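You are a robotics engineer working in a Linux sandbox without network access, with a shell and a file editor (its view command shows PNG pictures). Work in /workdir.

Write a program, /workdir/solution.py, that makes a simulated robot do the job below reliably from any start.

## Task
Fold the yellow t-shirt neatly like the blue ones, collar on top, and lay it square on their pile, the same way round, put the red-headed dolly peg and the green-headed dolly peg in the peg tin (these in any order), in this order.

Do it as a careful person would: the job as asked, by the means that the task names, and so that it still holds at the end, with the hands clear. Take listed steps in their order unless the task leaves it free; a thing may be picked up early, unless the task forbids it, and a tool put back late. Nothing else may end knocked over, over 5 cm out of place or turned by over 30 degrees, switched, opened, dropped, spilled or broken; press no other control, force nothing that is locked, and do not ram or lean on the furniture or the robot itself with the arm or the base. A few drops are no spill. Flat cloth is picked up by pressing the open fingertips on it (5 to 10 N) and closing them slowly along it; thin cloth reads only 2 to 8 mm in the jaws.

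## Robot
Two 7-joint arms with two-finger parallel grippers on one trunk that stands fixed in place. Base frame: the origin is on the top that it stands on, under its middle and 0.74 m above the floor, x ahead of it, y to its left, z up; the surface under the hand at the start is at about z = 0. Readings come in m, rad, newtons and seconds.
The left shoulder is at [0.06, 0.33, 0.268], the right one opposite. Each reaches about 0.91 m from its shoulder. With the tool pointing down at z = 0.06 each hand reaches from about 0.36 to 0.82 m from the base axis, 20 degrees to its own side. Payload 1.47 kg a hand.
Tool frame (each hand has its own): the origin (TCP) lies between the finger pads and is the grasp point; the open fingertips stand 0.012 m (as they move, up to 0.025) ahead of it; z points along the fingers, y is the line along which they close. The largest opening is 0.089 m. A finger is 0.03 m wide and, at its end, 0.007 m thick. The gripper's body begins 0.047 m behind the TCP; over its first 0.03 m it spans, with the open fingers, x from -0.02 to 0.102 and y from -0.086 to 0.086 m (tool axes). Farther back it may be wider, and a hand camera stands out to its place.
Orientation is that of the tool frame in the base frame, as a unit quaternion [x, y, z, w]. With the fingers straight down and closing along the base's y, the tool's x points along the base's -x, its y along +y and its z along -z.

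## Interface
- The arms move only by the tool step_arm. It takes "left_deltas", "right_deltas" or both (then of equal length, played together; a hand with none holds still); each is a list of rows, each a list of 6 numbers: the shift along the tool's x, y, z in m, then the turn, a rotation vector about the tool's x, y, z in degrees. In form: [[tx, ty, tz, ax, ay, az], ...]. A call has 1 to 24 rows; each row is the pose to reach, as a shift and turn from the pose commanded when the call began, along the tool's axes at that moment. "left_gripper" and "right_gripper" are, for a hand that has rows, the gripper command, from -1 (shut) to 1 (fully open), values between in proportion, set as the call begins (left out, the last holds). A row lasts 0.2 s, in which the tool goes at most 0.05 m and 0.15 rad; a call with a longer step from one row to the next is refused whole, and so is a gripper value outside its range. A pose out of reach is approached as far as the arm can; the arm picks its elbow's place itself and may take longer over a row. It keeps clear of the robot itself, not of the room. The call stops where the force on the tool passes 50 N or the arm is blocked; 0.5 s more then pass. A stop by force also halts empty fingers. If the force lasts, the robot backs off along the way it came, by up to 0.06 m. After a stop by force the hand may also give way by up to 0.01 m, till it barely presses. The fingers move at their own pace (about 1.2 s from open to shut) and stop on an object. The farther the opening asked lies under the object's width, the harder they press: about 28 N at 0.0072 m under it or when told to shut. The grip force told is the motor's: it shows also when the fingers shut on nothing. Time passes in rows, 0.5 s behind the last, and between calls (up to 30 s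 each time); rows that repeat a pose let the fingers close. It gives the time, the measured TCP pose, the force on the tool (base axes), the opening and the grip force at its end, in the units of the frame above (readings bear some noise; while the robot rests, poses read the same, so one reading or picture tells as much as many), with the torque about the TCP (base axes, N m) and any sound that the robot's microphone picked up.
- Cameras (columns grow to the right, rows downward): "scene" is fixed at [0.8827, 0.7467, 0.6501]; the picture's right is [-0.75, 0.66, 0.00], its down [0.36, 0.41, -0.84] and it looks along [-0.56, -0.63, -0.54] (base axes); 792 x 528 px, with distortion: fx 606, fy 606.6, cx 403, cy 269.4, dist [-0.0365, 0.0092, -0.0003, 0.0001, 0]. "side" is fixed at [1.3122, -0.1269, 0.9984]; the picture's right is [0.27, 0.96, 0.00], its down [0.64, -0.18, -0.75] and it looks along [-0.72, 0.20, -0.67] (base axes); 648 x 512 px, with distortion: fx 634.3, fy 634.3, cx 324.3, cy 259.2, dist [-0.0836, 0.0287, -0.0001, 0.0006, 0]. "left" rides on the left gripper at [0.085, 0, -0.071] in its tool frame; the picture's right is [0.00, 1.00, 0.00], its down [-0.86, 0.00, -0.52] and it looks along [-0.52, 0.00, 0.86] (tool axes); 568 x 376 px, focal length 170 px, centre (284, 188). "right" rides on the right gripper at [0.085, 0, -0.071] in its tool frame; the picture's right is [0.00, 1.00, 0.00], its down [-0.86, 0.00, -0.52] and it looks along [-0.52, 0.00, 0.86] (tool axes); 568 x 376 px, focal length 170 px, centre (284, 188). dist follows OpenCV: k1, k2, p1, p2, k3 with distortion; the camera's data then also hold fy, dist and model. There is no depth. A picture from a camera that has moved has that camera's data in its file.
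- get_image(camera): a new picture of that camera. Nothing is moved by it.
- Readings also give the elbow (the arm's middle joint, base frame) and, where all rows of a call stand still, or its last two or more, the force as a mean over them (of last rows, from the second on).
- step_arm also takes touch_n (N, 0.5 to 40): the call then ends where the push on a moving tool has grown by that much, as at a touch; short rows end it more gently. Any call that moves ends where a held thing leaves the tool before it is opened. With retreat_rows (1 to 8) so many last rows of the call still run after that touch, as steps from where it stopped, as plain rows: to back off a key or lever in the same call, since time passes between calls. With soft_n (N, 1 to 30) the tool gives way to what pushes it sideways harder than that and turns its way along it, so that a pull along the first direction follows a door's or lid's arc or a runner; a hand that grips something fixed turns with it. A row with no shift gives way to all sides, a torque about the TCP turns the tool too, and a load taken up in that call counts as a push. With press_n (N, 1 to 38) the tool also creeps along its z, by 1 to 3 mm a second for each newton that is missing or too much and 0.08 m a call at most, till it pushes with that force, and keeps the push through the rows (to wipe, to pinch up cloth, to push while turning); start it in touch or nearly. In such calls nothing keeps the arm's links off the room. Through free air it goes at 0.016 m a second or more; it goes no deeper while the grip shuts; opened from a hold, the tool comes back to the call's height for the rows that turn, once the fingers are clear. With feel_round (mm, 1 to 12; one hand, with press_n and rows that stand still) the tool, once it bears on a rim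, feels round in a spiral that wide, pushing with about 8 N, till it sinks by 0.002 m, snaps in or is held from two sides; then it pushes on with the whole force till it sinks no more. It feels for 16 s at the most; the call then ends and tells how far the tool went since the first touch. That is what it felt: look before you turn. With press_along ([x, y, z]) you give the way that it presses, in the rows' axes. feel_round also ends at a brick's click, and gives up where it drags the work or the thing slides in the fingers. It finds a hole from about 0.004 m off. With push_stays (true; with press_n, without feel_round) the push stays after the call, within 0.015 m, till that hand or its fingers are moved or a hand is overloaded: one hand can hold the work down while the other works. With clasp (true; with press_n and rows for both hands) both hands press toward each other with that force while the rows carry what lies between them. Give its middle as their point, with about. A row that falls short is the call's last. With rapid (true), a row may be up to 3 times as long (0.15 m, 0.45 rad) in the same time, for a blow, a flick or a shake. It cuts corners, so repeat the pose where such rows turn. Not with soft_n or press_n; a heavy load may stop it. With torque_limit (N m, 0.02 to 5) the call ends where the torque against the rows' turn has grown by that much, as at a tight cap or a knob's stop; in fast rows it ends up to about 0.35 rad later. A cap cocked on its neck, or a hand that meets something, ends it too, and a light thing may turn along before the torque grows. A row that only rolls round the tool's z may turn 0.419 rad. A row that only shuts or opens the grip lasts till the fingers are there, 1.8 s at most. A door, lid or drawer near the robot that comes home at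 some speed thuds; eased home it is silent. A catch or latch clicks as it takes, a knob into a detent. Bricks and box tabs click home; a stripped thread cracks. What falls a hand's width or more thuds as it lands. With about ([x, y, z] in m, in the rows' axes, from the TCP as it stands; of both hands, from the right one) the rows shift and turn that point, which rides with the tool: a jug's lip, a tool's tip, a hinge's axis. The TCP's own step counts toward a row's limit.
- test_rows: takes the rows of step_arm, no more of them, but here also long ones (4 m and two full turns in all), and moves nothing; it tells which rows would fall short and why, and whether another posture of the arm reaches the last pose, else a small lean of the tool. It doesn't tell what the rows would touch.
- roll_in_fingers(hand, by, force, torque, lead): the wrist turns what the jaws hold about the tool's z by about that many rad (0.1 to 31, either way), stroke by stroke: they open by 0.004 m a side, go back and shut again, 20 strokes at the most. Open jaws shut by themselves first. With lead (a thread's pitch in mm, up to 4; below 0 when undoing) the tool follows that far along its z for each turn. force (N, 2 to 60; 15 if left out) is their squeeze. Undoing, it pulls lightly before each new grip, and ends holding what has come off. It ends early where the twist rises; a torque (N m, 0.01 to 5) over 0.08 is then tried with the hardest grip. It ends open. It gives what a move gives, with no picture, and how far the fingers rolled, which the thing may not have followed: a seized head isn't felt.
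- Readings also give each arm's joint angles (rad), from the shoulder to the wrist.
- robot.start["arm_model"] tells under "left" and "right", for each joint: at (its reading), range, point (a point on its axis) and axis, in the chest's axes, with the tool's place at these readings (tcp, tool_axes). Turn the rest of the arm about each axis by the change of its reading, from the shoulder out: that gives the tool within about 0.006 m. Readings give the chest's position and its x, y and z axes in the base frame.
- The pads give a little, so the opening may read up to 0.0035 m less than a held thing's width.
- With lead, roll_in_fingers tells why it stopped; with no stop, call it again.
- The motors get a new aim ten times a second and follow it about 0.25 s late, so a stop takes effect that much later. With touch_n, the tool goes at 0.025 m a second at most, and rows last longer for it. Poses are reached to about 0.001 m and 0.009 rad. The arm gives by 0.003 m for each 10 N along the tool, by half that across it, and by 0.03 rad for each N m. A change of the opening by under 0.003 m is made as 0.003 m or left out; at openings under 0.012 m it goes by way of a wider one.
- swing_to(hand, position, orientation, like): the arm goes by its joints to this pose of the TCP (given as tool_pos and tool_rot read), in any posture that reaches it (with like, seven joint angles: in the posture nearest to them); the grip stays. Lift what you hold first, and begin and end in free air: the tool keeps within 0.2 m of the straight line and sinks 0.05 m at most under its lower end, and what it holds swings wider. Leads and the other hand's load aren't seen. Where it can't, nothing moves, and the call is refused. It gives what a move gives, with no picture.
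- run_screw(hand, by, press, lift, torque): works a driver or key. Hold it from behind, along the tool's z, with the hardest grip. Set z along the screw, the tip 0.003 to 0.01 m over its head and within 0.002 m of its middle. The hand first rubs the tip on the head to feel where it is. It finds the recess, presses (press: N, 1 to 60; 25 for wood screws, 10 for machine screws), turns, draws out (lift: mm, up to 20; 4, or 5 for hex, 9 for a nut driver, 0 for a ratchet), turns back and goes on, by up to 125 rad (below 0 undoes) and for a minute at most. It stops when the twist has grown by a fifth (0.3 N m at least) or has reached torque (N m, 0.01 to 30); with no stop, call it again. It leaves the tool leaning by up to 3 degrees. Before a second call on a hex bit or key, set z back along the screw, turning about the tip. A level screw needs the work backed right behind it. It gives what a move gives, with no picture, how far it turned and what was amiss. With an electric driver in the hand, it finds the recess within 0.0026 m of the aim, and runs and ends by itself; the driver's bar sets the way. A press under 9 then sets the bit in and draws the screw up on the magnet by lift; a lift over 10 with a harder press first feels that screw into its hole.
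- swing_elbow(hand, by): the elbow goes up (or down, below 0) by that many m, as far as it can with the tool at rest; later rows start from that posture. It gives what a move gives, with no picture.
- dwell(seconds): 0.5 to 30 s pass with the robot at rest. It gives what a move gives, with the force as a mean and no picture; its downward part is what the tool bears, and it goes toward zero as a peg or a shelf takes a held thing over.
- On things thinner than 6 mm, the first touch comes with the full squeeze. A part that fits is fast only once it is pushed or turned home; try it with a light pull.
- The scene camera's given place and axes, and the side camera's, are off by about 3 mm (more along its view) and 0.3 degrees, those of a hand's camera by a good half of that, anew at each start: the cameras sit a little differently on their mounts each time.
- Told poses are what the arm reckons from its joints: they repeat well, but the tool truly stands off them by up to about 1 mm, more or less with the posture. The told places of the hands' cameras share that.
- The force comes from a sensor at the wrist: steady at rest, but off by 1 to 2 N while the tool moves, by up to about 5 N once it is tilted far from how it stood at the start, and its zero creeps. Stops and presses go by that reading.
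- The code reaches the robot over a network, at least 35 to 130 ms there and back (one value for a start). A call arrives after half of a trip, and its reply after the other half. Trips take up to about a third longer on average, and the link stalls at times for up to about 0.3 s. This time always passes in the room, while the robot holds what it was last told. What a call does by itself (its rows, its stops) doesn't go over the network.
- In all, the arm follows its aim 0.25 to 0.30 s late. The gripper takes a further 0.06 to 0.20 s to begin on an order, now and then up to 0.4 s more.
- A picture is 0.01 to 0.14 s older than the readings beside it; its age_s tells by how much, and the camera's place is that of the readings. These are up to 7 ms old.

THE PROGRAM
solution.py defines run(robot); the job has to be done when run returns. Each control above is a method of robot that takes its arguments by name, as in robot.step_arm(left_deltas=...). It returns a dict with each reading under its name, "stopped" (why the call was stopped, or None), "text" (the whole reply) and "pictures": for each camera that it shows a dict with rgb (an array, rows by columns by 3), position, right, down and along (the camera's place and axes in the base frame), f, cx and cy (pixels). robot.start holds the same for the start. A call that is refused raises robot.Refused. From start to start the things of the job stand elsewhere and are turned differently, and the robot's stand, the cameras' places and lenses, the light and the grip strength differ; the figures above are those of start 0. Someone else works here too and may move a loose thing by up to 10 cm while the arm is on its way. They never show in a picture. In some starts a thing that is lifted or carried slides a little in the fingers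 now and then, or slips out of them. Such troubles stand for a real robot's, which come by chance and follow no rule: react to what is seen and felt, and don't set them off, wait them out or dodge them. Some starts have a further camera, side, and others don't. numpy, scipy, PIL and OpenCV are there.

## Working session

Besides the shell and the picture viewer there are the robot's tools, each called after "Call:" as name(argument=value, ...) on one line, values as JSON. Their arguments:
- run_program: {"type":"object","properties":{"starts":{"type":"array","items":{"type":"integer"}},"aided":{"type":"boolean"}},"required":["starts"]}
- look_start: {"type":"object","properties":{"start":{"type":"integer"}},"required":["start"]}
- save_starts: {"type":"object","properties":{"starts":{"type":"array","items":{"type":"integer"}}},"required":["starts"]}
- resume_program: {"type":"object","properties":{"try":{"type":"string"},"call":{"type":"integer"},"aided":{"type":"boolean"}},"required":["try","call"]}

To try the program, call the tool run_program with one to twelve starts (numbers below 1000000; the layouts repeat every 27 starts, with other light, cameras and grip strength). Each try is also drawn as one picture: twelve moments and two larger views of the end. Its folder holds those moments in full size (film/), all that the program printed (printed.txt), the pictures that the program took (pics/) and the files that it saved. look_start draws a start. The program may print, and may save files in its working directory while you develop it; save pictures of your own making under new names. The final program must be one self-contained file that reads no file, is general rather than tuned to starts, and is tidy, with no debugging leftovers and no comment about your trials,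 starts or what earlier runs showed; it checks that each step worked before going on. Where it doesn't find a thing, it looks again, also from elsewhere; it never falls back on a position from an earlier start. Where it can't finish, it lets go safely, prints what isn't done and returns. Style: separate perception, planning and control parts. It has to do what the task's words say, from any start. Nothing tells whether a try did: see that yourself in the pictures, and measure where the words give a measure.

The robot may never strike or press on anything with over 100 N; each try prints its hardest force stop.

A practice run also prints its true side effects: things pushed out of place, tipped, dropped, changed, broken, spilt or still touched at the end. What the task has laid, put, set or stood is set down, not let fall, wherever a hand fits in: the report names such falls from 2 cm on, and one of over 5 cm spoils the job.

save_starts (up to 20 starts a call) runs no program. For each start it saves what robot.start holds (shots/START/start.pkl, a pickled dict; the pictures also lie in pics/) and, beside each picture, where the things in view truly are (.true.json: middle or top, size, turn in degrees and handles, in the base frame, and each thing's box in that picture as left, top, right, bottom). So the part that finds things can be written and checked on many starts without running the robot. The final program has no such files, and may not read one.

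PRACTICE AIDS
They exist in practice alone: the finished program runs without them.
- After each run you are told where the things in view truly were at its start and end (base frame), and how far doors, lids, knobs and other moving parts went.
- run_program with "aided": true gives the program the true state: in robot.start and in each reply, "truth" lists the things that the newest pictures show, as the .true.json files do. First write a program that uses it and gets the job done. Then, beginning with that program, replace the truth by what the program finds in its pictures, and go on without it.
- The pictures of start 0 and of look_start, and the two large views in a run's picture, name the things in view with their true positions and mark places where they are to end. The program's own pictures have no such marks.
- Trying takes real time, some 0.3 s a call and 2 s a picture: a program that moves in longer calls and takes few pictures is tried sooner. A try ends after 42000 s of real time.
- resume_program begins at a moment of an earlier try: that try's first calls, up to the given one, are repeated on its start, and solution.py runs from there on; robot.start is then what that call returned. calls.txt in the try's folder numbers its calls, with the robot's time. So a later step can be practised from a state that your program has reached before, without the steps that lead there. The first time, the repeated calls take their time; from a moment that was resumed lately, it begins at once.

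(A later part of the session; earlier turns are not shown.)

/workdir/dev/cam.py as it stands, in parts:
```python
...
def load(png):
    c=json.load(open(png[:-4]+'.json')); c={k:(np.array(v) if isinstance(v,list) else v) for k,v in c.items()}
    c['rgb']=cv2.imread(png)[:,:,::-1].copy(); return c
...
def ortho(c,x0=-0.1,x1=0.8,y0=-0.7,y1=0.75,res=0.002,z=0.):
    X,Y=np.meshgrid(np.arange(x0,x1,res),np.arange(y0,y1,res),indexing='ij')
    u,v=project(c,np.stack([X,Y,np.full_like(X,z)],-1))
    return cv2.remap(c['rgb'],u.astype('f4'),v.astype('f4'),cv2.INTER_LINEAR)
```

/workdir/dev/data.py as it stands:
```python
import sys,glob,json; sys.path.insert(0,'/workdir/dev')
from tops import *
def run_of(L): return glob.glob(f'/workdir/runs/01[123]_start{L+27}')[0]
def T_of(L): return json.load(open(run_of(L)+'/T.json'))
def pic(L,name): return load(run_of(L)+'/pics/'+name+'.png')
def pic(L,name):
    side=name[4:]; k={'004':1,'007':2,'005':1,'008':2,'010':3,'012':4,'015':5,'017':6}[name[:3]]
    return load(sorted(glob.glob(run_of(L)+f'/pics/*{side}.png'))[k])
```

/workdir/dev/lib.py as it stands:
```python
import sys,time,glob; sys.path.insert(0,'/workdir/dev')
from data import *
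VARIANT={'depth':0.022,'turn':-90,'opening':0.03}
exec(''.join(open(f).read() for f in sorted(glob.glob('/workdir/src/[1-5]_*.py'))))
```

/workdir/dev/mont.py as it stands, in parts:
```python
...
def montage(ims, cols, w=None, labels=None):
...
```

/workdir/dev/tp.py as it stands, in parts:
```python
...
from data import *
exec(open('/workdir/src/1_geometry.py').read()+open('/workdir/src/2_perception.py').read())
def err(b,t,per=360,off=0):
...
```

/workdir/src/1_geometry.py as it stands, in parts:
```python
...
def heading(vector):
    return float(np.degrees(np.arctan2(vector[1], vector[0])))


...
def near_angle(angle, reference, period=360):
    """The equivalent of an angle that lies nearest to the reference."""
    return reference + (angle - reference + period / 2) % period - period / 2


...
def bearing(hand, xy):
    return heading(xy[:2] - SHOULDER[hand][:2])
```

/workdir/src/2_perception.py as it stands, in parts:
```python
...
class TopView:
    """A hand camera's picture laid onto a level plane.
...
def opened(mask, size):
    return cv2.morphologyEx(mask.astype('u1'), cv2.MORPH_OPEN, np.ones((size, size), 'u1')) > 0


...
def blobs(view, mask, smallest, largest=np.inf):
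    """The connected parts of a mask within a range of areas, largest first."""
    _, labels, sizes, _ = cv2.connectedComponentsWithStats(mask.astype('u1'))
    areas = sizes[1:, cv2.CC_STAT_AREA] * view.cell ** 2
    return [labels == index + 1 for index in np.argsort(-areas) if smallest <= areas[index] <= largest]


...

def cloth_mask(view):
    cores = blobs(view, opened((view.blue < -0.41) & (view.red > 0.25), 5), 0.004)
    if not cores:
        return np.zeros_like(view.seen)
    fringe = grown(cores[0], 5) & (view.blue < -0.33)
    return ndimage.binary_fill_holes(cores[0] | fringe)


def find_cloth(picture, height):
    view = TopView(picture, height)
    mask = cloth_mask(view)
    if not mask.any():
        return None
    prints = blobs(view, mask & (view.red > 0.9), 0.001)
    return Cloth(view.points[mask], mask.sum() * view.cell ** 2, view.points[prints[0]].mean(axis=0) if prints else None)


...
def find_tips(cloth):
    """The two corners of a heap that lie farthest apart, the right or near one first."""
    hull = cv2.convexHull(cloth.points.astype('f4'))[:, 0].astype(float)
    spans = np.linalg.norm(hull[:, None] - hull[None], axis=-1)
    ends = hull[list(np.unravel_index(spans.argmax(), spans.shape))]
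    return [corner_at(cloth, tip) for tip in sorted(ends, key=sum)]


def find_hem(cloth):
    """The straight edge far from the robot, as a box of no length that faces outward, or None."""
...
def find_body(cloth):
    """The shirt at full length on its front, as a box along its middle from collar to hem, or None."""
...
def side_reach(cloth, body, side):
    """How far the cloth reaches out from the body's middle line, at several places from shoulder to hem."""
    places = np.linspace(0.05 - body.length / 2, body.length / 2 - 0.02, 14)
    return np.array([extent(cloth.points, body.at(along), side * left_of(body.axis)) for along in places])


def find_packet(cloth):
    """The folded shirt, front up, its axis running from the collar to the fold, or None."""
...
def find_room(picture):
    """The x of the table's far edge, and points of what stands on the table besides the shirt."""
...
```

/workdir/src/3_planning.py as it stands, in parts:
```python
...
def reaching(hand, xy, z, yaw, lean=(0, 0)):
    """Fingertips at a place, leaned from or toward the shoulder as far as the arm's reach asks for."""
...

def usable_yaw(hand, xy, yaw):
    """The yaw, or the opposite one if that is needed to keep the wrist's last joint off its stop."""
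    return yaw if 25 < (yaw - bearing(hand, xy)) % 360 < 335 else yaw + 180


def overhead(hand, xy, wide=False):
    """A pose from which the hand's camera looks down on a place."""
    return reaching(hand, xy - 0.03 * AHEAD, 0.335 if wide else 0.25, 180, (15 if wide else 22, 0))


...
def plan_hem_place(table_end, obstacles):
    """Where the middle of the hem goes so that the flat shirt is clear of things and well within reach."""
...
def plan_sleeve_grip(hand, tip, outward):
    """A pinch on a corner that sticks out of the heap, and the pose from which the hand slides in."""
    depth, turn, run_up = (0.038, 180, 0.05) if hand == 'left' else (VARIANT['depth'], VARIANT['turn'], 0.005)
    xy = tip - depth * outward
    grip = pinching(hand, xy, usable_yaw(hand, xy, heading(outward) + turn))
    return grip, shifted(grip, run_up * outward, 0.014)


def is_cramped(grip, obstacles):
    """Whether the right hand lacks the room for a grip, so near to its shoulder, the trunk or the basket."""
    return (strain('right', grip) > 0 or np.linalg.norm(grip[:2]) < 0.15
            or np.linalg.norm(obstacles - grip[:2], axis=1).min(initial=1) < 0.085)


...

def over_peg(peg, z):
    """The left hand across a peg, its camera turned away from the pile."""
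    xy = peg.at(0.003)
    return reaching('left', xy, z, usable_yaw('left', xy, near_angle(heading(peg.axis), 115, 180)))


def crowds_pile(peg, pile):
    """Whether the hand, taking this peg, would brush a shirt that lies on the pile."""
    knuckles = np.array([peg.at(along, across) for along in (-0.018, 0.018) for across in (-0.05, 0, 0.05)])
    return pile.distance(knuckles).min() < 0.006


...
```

View /workdir/tmp/a.png

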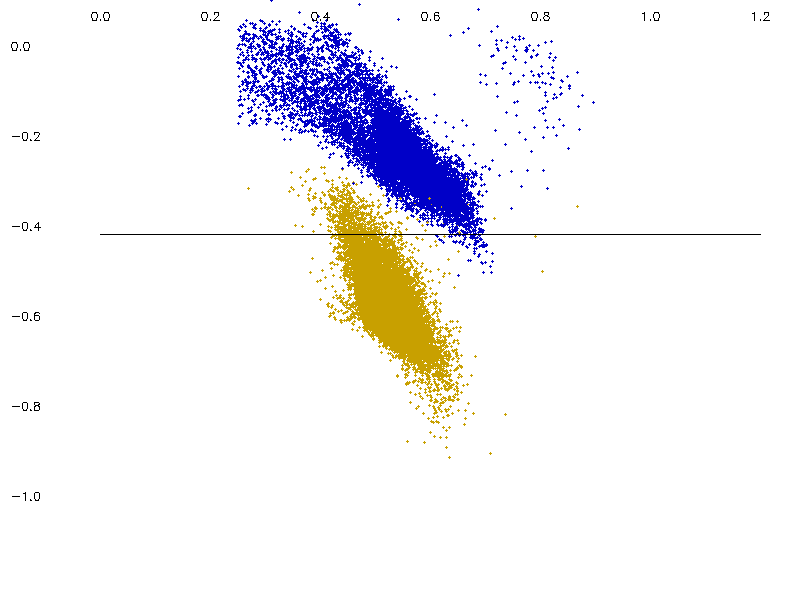

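```bash
cd /workdir; python3 - <<'EOF'
import re
p='src/2_perception.py'; s=open(p).read()
old=s[s.index('def cloth_mask(view):'):s.index('def find_cloth(picture, height):')]
new='''def cloth_mask(view):
    """The largest patch of yellow, with its creases and its print. Wood and wicker are redder."""
    yellow = opened((view.blue < np.minimum(-0.33, -0.78 * view.red)) & (view.red > 0.2), 3)
    patches = blobs(view, ~opened(~yellow, 5), 0.005)
    return ndimage.binary_fill_holes(patches[0]) if patches else np.zeros_like(view.seen)


'''
open(p,'w').write(s.replace(old,new))
EOF
cat > tmp/t3.py <<'EOF'
import sys; sys.path.insert(0,'/workdir/dev')
from lib import *
ims=[]
for L in range(27):
    c=pic(L,'004_right'); end,obs=find_room(c); hem=plan_hem_place(end,obs)
    c2=pic(L,'007_right'); cl=find_cloth(c2,0.01); A,B=find_tips(cl)
    out=[]
    for turn in (-90,0):
        VARIANT['turn']=turn
        g,_=plan_sleeve_grip('right',*A); out.append((round(g[3]-heading(A[1])-turn), is_cramped(g,obs)))
    print(L,'end %.3f'%end,'hem',hem.round(3),'area %.4f'%cl.area,'A',A[0].round(3),round(heading(A[1])),'B',B[0].round(3),round(heading(B[1])),out, 'bearing',round(bearing('right',A[0])))
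    im=ortho(c2,0,0.85,-0.65,0.8,res=0.002,z=0.01)[:,:,::-1].copy()
    P=lambda p:(int((p[1]+0.65)/0.002),int(p[0]/0.002))
    m=cloth_mask(TopView(c2,0.01)); im[m&~ndimage.binary_erosion(m)]=(255,255,255)
    for p in obs[::3]: cv2.circle(im,P(p),1,(0,0,255),-1)
    for t,o in (A,B): cv2.line(im,P(t),P(t+0.03*o),(255,0,0),2)
    cv2.rectangle(im,P(hem-[0.437,0.16]),P(hem+[0,0.16]),(0,255,255),1)
    ims.append(im[20:330,110:470])
cv2.imwrite('tmp/a.png',montage(ims,7,230,list(range(27))))
EOF
python3 tmp/t3.py
```

```text
0 end 0.712 hem [ 0.56 -0.03] area 0.0295 A [ 0.206 -0.198] -163 B [ 0.398 -0.042] 41 [(0, np.False_), (0, np.False_)] bearing 42
1 end 0.708 hem [ 0.545 -0.07 ] area 0.0280 A [ 0.302 -0.22 ] -177 B [ 0.53  -0.142] 25 [(0, np.False_), (0, np.False_)] bearing 24
2 end 0.574 hem [ 0.53 -0.02] area 0.0287 A [ 0.122 -0.146] -178 B [ 0.338 -0.036] 31 [(0, np.False_), (0, np.False_)] bearing 71
3 end 0.712 hem [ 0.56 -0.04] area 0.0283 A [ 0.21  -0.306] -169 B [ 0.396 -0.154] 41 [(0, np.True_), (0, np.False_)] bearing 9
4 end 0.710 hem [ 0.53 -0.05] area 0.0285 A [ 0.22  -0.286] 176 B [ 0.452 -0.208] 20 [(0, np.False_), (0, np.False_)] bearing 15
5 end 0.576 hem [ 0.53 -0.04] area 0.0282 A [ 0.118 -0.204] 171 B [ 0.354 -0.152] 23 [(180, np.False_), (0, np.True_)] bearing 65
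6 end 0.574 hem [ 0.53 -0.04] area 0.0284 A [ 0.16  -0.168] 175 B [ 0.386 -0.084] 26 [(0, np.False_), (0, np.False_)] bearing 58
7 end 0.712 hem [ 0.545 -0.05 ] area 0.0292 A [ 0.344 -0.318] -150 B [ 0.496 -0.126] 58 [(0, np.True_), (0, np.True_)] bearing 2
8 end 0.714 hem [ 0.56 -0.06] area 0.0295 A [ 0.288 -0.248] 173 B [ 0.524 -0.178] 20 [(0, np.False_), (0, np.False_)] bearing 20
9 end 0.576 hem [ 0.53 -0.05] area 0.0293 A [ 0.13 -0.16] 171 B [ 0.368 -0.104] 18 [(180, np.False_), (0, np.False_)] bearing 68
10 end 0.628 hem [0.56 0.01] area 0.0289 A [ 0.174 -0.128] 178 B [ 0.408 -0.058] 18 [(0, np.False_), (0, np.False_)] bearing 61
11 end 0.578 hem [0.53 0.04] area 0.0291 A [ 0.096 -0.072] -163 B [0.29 0.08] 40 [(0, np.True_), (0, np.True_)] bearing 82
12 end 0.714 hem [ 0.56 -0.04] area 0.0283 A [ 0.34  -0.254] -148 B [ 0.484 -0.06 ] 56 [(0, np.False_), (0, np.False_)] bearing 15
13 end 0.712 hem [ 0.545 -0.04 ] area 0.0282 A [ 0.226 -0.206] -168 B [ 0.42 -0.06] 38 [(0, np.False_), (0, np.False_)] bearing 37
14 end 0.712 hem [ 0.56 -0.05] area 0.0276 A [ 0.306 -0.254] -169 B [ 0.494 -0.104] 39 [(0, np.False_), (0, np.False_)] bearing 17
15 end 0.680 hem [ 0.56 -0.04] area 0.0288 A [ 0.238 -0.266] -144 B [ 0.4   -0.084] 53 [(0, np.False_), (0, np.False_)] bearing 20
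16 end 0.574 hem [0.53 0.04] area 0.0288 A [ 0.128 -0.148] -166 B [0.31  0.016] 41 [(0, np.False_), (0, np.False_)] bearing 70
17 end 0.712 hem [ 0.53 -0.1 ] area 0.0284 A [ 0.294 -0.224] -173 B [ 0.504 -0.102] 33 [(0, np.False_), (0, np.False_)] bearing 24
18 end 0.578 hem [ 0.53 -0.05] area 0.0289 A [ 0.16  -0.234] -175 B [ 0.364 -0.102] 37 [(0, np.True_), (0, np.True_)] bearing 44
19 end 0.712 hem [ 0.545 -0.04 ] area 0.0286 A [ 0.182 -0.244] 173 B [ 0.416 -0.176] 21 [(0, np.False_), (0, np.False_)] bearing 35
20 end 0.678 hem [ 0.56 -0.04] area 0.0290 A [ 0.18  -0.202] -153 B [ 0.348 -0.026] 52 [(0, np.False_), (0, np.False_)] bearing 47
21 end 0.710 hem [ 0.53 -0.08] area 0.0290 A [ 0.304 -0.246] 173 B [ 0.538 -0.18 ] 24 [(0, np.False_), (0, np.False_)] bearing 19
22 end 0.678 hem [ 0.56 -0.04] area 0.0290 A [ 0.184 -0.218] 177 B [ 0.41  -0.122] 29 [(0, np.False_), (0, np.False_)] bearing 42
23 end 0.712 hem [ 0.56 -0.05] area 0.0286 A [ 0.212 -0.198] 164 B [ 0.452 -0.17 ] 15 [(0, np.False_), (0, np.False_)] bearing 41
24 end 0.528 hem [ 0.53 -0.01] area 0.0291 A [ 0.058 -0.07 ] 178 B [0.284 0.028] 26 [(180, np.True_), (0, np.True_)] bearing 90
25 end 0.682 hem [ 0.56 -0.04] area 0.0289 A [ 0.13 -0.19] 164 B [ 0.372 -0.152] 14 [(180, np.False_), (0, np.True_)] bearing 63
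26 end 0.624 hem [ 0.56 -0.04] area 0.0279 A [ 0.202 -0.188] -164 B [ 0.378 -0.026] 42 [(0, np.False_), (0, np.False_)] bearing 45
```

View /workdir/tmp/a.png

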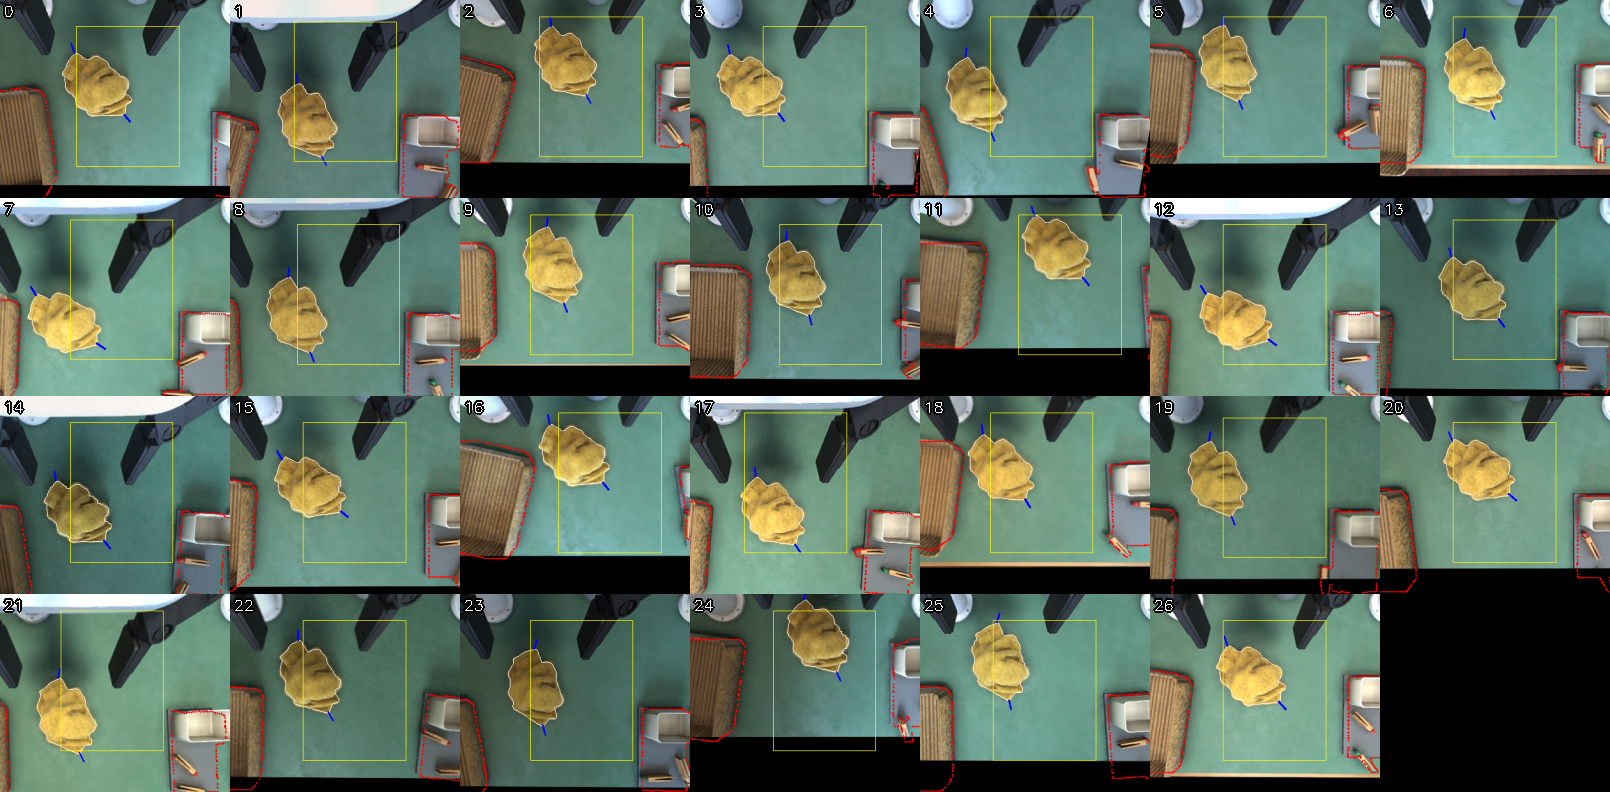

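```bash
cd /workdir; python3 - <<'EOF'
p='src/3_planning.py'; s=open(p).read()
old=s[s.index('def usable_yaw('):s.index('def overhead(')]
new='''def usable_yaw(hand, xy, yaw):
    """The nearest yaw that keeps the wrist's last joint off its stop."""
    return bearing(hand, xy) + np.clip((yaw - bearing(hand, xy)) % 360, 20, 340)


'''
s=s.replace(old,new)
old=s[s.index('def over_peg('):s.index('def crowds_pile(')]
new='''def over_peg(peg, z):
    """The left hand across a peg, its camera turned away from the pile."""
    xy = peg.at(0.003)
    return reaching('left', xy, z, near_angle(heading(peg.axis), max(115, bearing('left', xy) + 115), 180))


'''
s=s.replace(old,new)
open(p,'w').write(s)
EOF
cat > tmp/t4.py <<'EOF'
import sys; sys.path.insert(0,'/workdir/dev')
from lib import *
fs=[f for d in sorted(glob.glob('/workdir/runs/006_start*')) for f in sorted(glob.glob(d+'/pics/*right.png')) if load(f)['position'][2]>0.36 and '000_' not in f]
fs+=['/workdir/runs/007_start26/pics/048_right.png']+['/workdir/runs/010_start26/pics/%s.png'%n for n in ('070_right','085_right','107_right','129_left')]
ims=[];lab=[]
for f in fs:
    c=load(f); h=0.062 if '129' in f else 0.005
    cl=find_cloth(c,h); hem=find_hem(cl); body=find_body(cl); pk=find_packet(cl)
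    fmt=lambda b:None if b is None else '(%.3f %.3f a%.0f L%.3f W%.3f)'%(*b.centre,heading(b.axis),b.length,b.width)
    n=f.split('/')[-3][4:]+'/'+f.split('/')[-1][:3]
    print(n,'z%.2f'%c['position'][2],'area %.3f'%cl.area,'print',cl.print_at is not None,'hem',fmt(hem),'body',fmt(body),'pk',fmt(pk), *( ['reach',side_reach(cl,body,-1).max().round(3),np.median(side_reach(cl,body,-1)).round(3),side_reach(cl,body,1).max().round(3),np.median(side_reach(cl,body,1)).round(3)] if body else []))
    y0=0.1 if '129' in f else -0.36
    im=ortho(c,0.04,0.68,y0,y0+0.66,res=0.002,z=h)[:,:,::-1].copy()
    P=lambda p:(int((p[1]-y0)/0.002),int((p[0]-0.04)/0.002))
    for b,col in ((hem,(255,0,0)),(body,(0,0,255)),(pk,(255,0,255))):
        if b is not None: cv2.polylines(im,[np.array([P(b.at(i*b.length/2,j*b.width/2)) for i,j in ((1,1),(1,-1),(-1,-1),(-1,1))])],True,col,1)
    ims.append(im); lab.append(n)
cv2.imwrite('tmp/a.png',montage(ims,7,240,lab))
EOF
python3 tmp/t4.py
```

```text
start0/014 z0.45 area 0.096 print False hem (0.495 -0.045 a-6 L0.000 W0.297) body None pk None
start0/031 z0.45 area 0.134 print False hem (0.532 -0.015 a1 L0.000 W0.318) body (0.324 -0.024 a1 L0.407 W0.318) pk None reach 0.199 0.157 0.196 0.162
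start1/014 z0.45 area 0.088 print False hem (0.494 -0.082 a-4 L0.000 W0.273) body None pk None
start1/030 z0.45 area 0.131 print False hem (0.527 -0.087 a3 L0.000 W0.269) body (0.319 -0.113 a0 L0.424 W0.269) pk None reach 0.189 0.144 0.201 0.16
start11/015 z0.45 area 0.096 print False hem (0.491 0.014 a-3 L0.000 W0.313) body None pk None
start11/031 z0.45 area 0.139 print False hem (0.530 0.038 a1 L0.000 W0.322) body (0.322 0.043 a2 L0.414 W0.322) pk None reach 0.206 0.174 0.197 0.154
start12/014 z0.45 area 0.097 print False hem (0.495 -0.113 a-5 L0.000 W0.311) body None pk None
start12/030 z0.45 area 0.107 print False hem (0.518 -0.094 a-8 L0.000 W0.210) body None pk None
start16/015 z0.45 area 0.089 print False hem (0.496 0.016 a-4 L0.000 W0.267) body None pk None
start16/027 z0.45 area 0.106 print False hem (0.496 0.015 a-4 L0.000 W0.268) body None pk None
start18/021 z0.45 area 0.099 print False hem None body None pk None
start18/037 z0.45 area 0.130 print False hem (0.524 -0.071 a-2 L0.000 W0.317) body None pk None
start20/015 z0.45 area 0.091 print False hem None body None pk None
start20/032 z0.45 area 0.102 print False hem (0.547 -0.076 a2 L0.000 W0.281) body None pk None
start23/015 z0.45 area 0.094 print False hem (0.488 -0.091 a-4 L0.000 W0.307) body None pk None
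start23/031 z0.45 area 0.114 print False hem (0.520 -0.080 a0 L0.000 W0.274) body None pk None
start24/020 z0.45 area 0.097 print False hem (0.489 -0.025 a3 L0.000 W0.311) body None pk None
start24/036 z0.45 area 0.134 print False hem (0.532 -0.041 a0 L0.000 W0.314) body (0.329 -0.042 a-0 L0.407 W0.314) pk None reach 0.206 0.16 0.198 0.161
start26/014 z0.45 area 0.094 print False hem (0.493 -0.075 a-3 L0.000 W0.311) body None pk None
start26/030 z0.45 area 0.140 print False hem (0.524 -0.055 a1 L0.000 W0.307) body (0.312 -0.060 a0 L0.424 W0.307) pk None reach 0.194 0.153 0.212 0.164
start3/014 z0.45 area 0.096 print False hem (0.499 -0.113 a-5 L0.000 W0.311) body None pk None
start3/031 z0.45 area 0.136 print False hem (0.531 -0.074 a0 L0.000 W0.302) body (0.317 -0.067 a1 L0.421 W0.302) pk None reach 0.199 0.164 0.194 0.155
start7/015 z0.45 area 0.088 print False hem (0.501 -0.091 a-6 L0.000 W0.257) body None pk None
start7/028 z0.45 area 0.067 print False hem None body None pk None
start26/048 z0.43 area 0.110 print False hem (0.529 -0.033 a-0 L0.000 W0.239) body (0.317 -0.059 a-0 L0.429 W0.239) pk None reach 0.097 0.095 0.206 0.157
start26/070 z0.43 area 0.079 print False hem (0.532 -0.050 a2 L0.000 W0.180) body (0.321 -0.055 a-0 L0.427 W0.180) pk None reach 0.095 0.093 0.101 0.092
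start26/085 z0.39 area 0.042 print True hem (0.555 -0.051 a1 L0.000 W0.185) body None pk (0.451 -0.055 a-174 L0.216 W0.192)
start26/107 z0.39 area 0.041 print True hem (0.459 -0.079 a4 L0.000 W0.191) body None pk (0.365 -0.086 a-85 L0.210 W0.196)
start26/129 z0.37 area 0.038 print True hem (0.536 0.465 a2 L0.000 W0.188) body None pk (0.441 0.465 a2 L0.192 W0.197)
```

View /workdir/tmp/a.png

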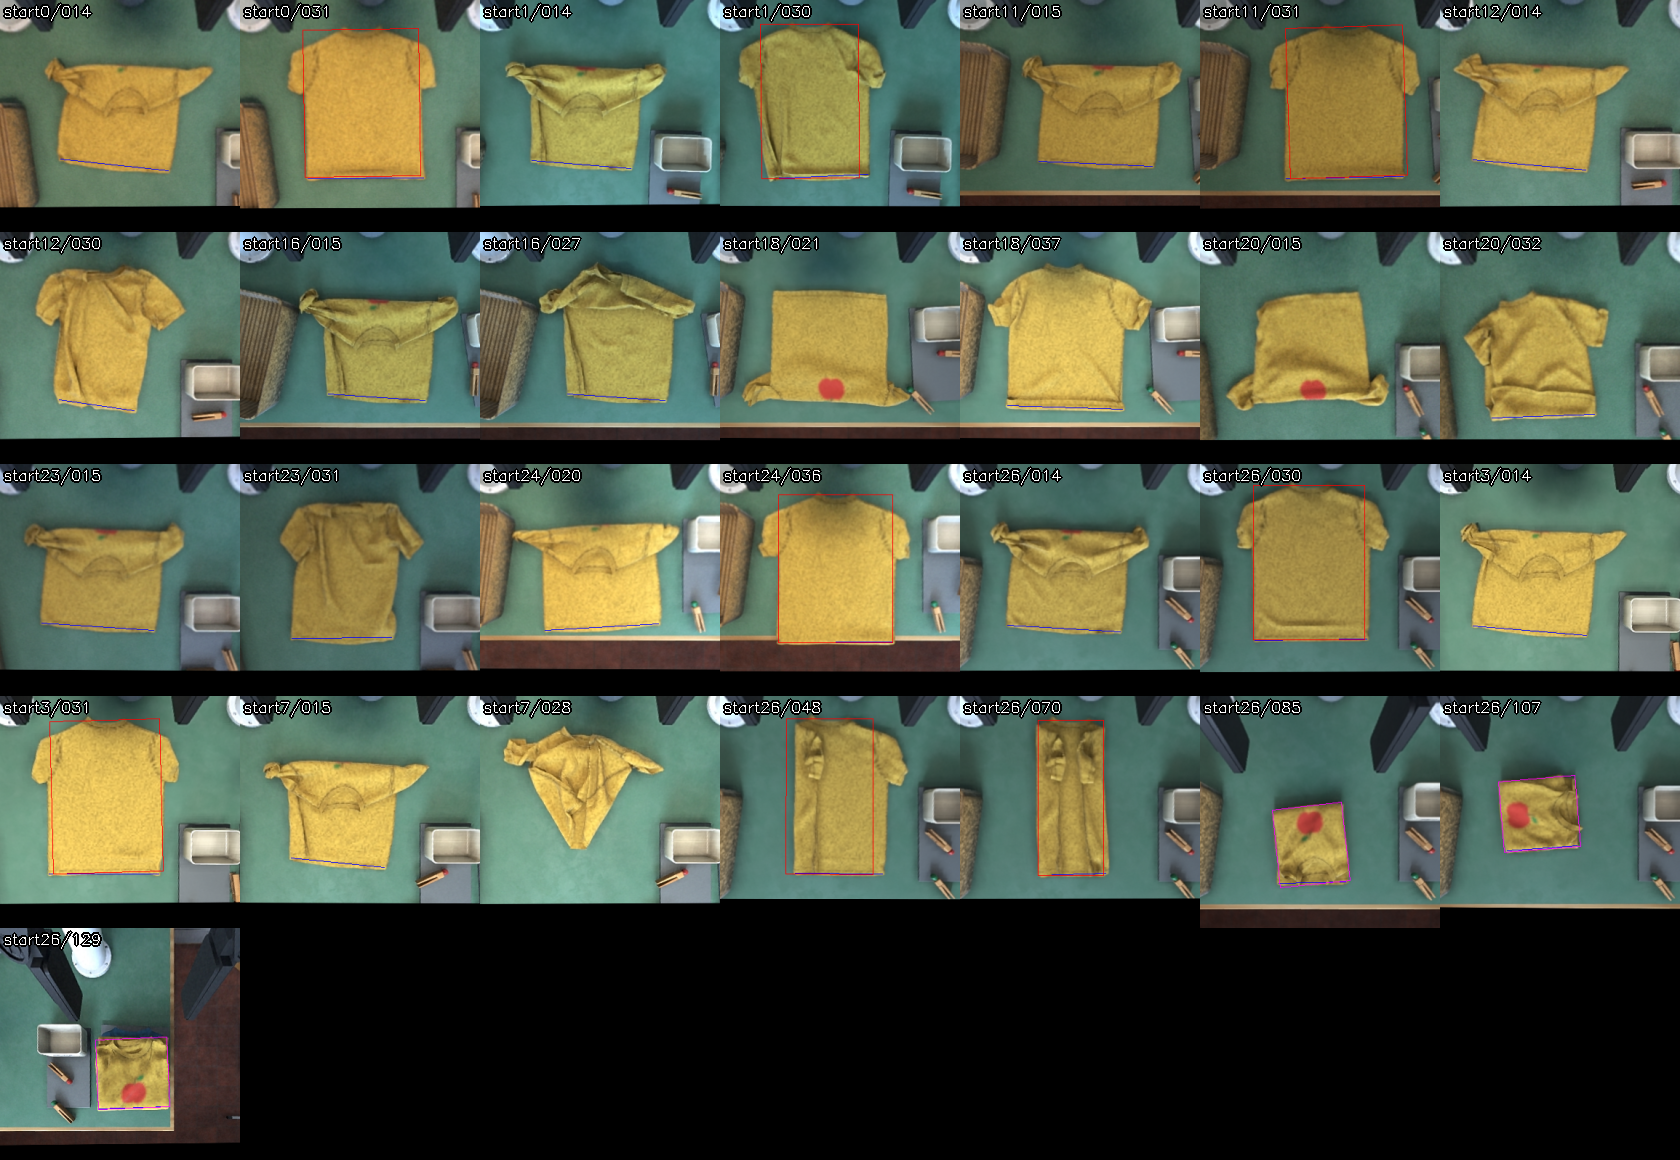

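```bash
cd /workdir; cat > tmp/t5.py <<'EOF'
import sys; sys.path.insert(0,'/workdir/dev')
from lib import *
fs=['runs/006_start0/pics/031_right.png','runs/006_start11/pics/031_right.png','runs/006_start24/pics/036_right.png','runs/006_start26/pics/030_right.png','runs/006_start3/pics/031_right.png','runs/010_start26/pics/070_right.png']
ims=[]
for f in fs:
    c=load(f); cl=find_cloth(c,0.005); b=find_body(cl); y0=b.centre[1]-0.22
    res=0.0008
    im=ortho(c,0.05,0.25,y0,y0+0.44,res=res,z=0.005)[:,:,::-1].copy()
    im=np.clip(im*1.4,0,255).astype('u1')
    v=TopView(c,0.005); m=cloth_mask(v)
    for p in v.points[m&~ndimage.binary_erosion(m)]: cv2.circle(im,(int((p[1]-y0)/res),int((p[0]-0.05)/res)),0,(255,255,255),-1)
    p=b.at(-b.length/2); cv2.circle(im,(int((p[1]-y0)/res),int((p[0]-0.05)/res)),3,(0,0,255),-1)
    ims.append(im)
    j=np.argmin(abs(v.points[0,:,1]-b.centre[1]))
    print(f); 
    for k in ('red','blue','light'): print(k,getattr(v,k)[44:80:2,j].round(2))
cv2.imwrite('tmp/a.png',montage(ims,2))
EOF
python3 tmp/t5.py; grep -h shot runs/006_start{0,11,24,26,3}/log.txt | grep -i 'right' | tail -20 | cut -c1-260
```

```text
runs/006_start0/pics/031_right.png
red [-0.08 -0.08 -0.09 -0.1  -0.1  -0.07 -0.06 -0.03  0.05  0.18  0.34  0.44
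  0.49  0.5   0.5   0.5   0.49  0.5 ]
blue [ 0.06  0.05  0.05  0.05  0.03  0.03  0.03  0.01 -0.02 -0.12 -0.26 -0.41
 -0.5  -0.55 -0.56 -0.56 -0.58 -0.58]
light [-0.4  -0.37 -0.36 -0.38 -0.37 -0.35 -0.34 -0.32 -0.29 -0.23 -0.12 -0.08
 -0.08 -0.08 -0.05  0.    0.07  0.11]
runs/006_start11/pics/031_right.png
red [-0.11 -0.12 -0.12 -0.13 -0.13 -0.11 -0.08 -0.    0.19  0.37  0.45  0.47
  0.48  0.47  0.47  0.49  0.49  0.49]
blue [ 0.05  0.04  0.04  0.05  0.05  0.06  0.04 -0.   -0.12 -0.29 -0.46 -0.51
 -0.54 -0.53 -0.54 -0.55 -0.53 -0.54]
light [-0.28 -0.27 -0.28 -0.3  -0.34 -0.36 -0.37 -0.39 -0.34 -0.24 -0.25 -0.28
 -0.28 -0.17 -0.11 -0.05  0.01  0.01]
runs/006_start24/pics/036_right.png
red [-0.03 -0.03 -0.04 -0.05 -0.05 -0.04 -0.04 -0.06 -0.04 -0.02  0.04  0.2
  0.38  0.46  0.48  0.48  0.48  0.48]
blue [ 0.04  0.04  0.03  0.03  0.03  0.04  0.05  0.04  0.04  0.03  0.01 -0.1
 -0.29 -0.44 -0.51 -0.54 -0.52 -0.54]
light [-0.49 -0.5  -0.5  -0.5  -0.49 -0.49 -0.5  -0.51 -0.51 -0.52 -0.53 -0.51
 -0.45 -0.45 -0.46 -0.46 -0.38 -0.31]
runs/006_start26/pics/030_right.png
red [-0.06 -0.06 -0.03  0.08  0.28  0.43  0.5   0.51  0.52  0.53  0.53  0.53
  0.53  0.53  0.53  0.53  0.53  0.53]
blue [ 0.01  0.01 -0.   -0.07 -0.21 -0.37 -0.49 -0.52 -0.54 -0.55 -0.55 -0.56
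 -0.58 -0.6  -0.59 -0.57 -0.58 -0.58]
light [-0.07 -0.07 -0.09 -0.1  -0.02  0.06  0.04  0.01 -0.03 -0.03  0.01  0.05
  0.08  0.11  0.17  0.24  0.27  0.29]
runs/006_start3/pics/031_right.png
red [-0.05 -0.05 -0.05 -0.05 -0.04  0.05  0.26  0.43  0.5   0.51  0.51  0.51
  0.52  0.51  0.51  0.51  0.5   0.5 ]
blue [ 0.03  0.03  0.03  0.03  0.02 -0.05 -0.2  -0.36 -0.51 -0.55 -0.55 -0.56
 -0.57 -0.57 -0.56 -0.57 -0.6  -0.58]
light [-0.52 -0.5  -0.48 -0.47 -0.45 -0.44 -0.33 -0.21 -0.22 -0.21 -0.19 -0.14
 -0.09 -0.02  0.03  0.05  0.06  0.12]
runs/010_start26/pics/070_right.png
red [-0.05 -0.05 -0.05 -0.05 -0.02  0.12  0.34  0.47  0.51  0.52  0.52  0.52
  0.53  0.54  0.54  0.54  0.54  0.54]
blue [ 0.02  0.02  0.02  0.01 -0.01 -0.09 -0.24 -0.41 -0.51 -0.53 -0.54 -0.55
 -0.56 -0.56 -0.56 -0.58 -0.58 -0.57]
light [-0.12 -0.13 -0.14 -0.16 -0.19 -0.19 -0.09 -0.03 -0.05 -0.1  -0.1  -0.05
 -0.03  0.01  0.04  0.05  0.09  0.13]
   c11 shot right S1 {'own_corners': [[0.517, 0.106, 0.002], [0.478, -0.189, 0.008], [0.245, -0.212, 0.009], [0.23, 0.205, 0.011]], 'neck': [0.348, -0.016, 0.006], 'lies_open': 0.65, 'top_z': 0.053}
   c18 shot right held {'own_corners': [[0.499, 0.109, 0.003], [0.462, -0.185, 0.004], [0.253, -0.216, 0.008], [0.243, 0.2, 0.012]], 'neck': [0.361, -0.019, 0.006], 'lies_open': 0.61, 'top_z': 0.052}
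   c25 shot right S2 {'own_corners': [[0.528, 0.149, 0.002], [0.523, -0.16, 0.005], [0.231, -0.19, 0.001], [0.236, 0.144, 0.01]], 'neck': [0.123, -0.026, 0.002], 'lies_open': 0.9, 'top_z': 0.037}
   c11 shot right S1 {'own_corners': [[0.502, 0.17, 0.004], [0.484, -0.148, 0.005], [0.243, -0.174, 0.014], [0.234, 0.223, 0.017]], 'neck': [0.352, 0.021, 0.006], 'lies_open': 0.64, 'top_z': 0.041}
   c18 shot right held {'own_corners': [[0.486, 0.172, 0.001], [0.467, -0.146, 0.004], [0.254, -0.177, 0.014], [0.25, 0.221, 0.017]], 'neck': [0.366, 0.019, 0.006], 'lies_open': 0.6, 'top_z': 0.041}
   c25 shot right S2 {'own_corners': [[0.521, 0.194, 0.007], [0.534, -0.126, 0.003], [0.228, -0.142, 0.001], [0.237, 0.205, 0.001]], 'neck': [0.119, 0.037, 0.002], 'lies_open': 0.92, 'top_z': 0.029}
   c6 shot right dragged {'own_corners': [[0.183, 0.056, 0.002], [0.225, 0.0, 0.001], [0.17, -0.09, 0.002], [0.39, 0.085, 0.022]], 'neck': [0.269, -0.071, 0.005], 'lies_open': 0.25, 'top_z': 0.089}
   c16 shot right S1 {'own_corners': [[0.484, 0.132, 0.009], [0.502, -0.182, 0.002], [0.246, -0.251, 0.01], [0.228, 0.166, 0.022]], 'neck': [0.339, -0.053, 0.006], 'lies_open': 0.65, 'top_z': 0.049}
   c23 shot right held {'own_corners': [[0.462, 0.131, 0.002], [0.481, -0.181, 0.002], [0.258, -0.25, 0.009], [0.248, 0.166, 0.018]], 'neck': [0.36, -0.053, 0.006], 'lies_open': 0.58, 'top_z': 0.047}
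   c30 shot right S2 {'own_corners': [[0.521, 0.109, 0.002], [0.53, -0.203, 0.002], [0.229, -0.208, 0.001], [0.244, 0.113, 0.011]], 'neck': [0.134, -0.045, 0.002], 'lies_open': 0.88, 'top_z': 0.031}
   c11 shot right S1 {'own_corners': [[0.507, 0.082, 0.005], [0.487, -0.235, 0.002], [0.24, -0.255, 0.009], [0.236, 0.139, 0.015]], 'neck': [0.35, -0.062, 0.006], 'lies_open': 0.64, 'top_z': 0.045}
   c18 shot right held {'own_corners': [[0.509, 0.066, 0.001], [0.487, -0.225, 0.001], [0.24, -0.255, 0.009], [0.237, 0.139, 0.015]], 'neck': [0.352, -0.063, 0.006], 'lies_open': 0.62, 'top_z': 0.045}
   c25 shot right S2 {'own_corners': [[0.524, 0.104, 0.002], [0.525, -0.213, 0.002], [0.22, -0.223, 0.001], [0.221, 0.114, 0.001]], 'neck': [0.103, -0.06, 0.002], 'lies_open': 0.94, 'top_z': 0.03}
   c11 shot right S1 {'own_corners': [[0.517, 0.047, 0.004], [0.488, -0.27, 0.006], [0.249, -0.283, 0.007], [0.229, 0.129, 0.018]], 'neck': [0.352, -0.081, 0.006], 'lies_open': 0.65, 'top_z': 0.043}
   c18 shot right held {'own_corners': [[0.517, 0.026, 0.003], [0.489, -0.249, 0.001], [0.249, -0.283, 0.008], [0.232, 0.128, 0.018]], 'neck': [0.356, -0.082, 0.006], 'lies_open': 0.62, 'top_z': 0.043}
   c25 shot right S2 {'own_corners': [[0.53, 0.082, 0.003], [0.533, -0.227, 0.002], [0.224, -0.225, 0.001], [0.23, 0.083, 0.006]], 'neck': [0.11, -0.069, 0.002], 'lies_open': 0.93, 'top_z': 0.03}
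```

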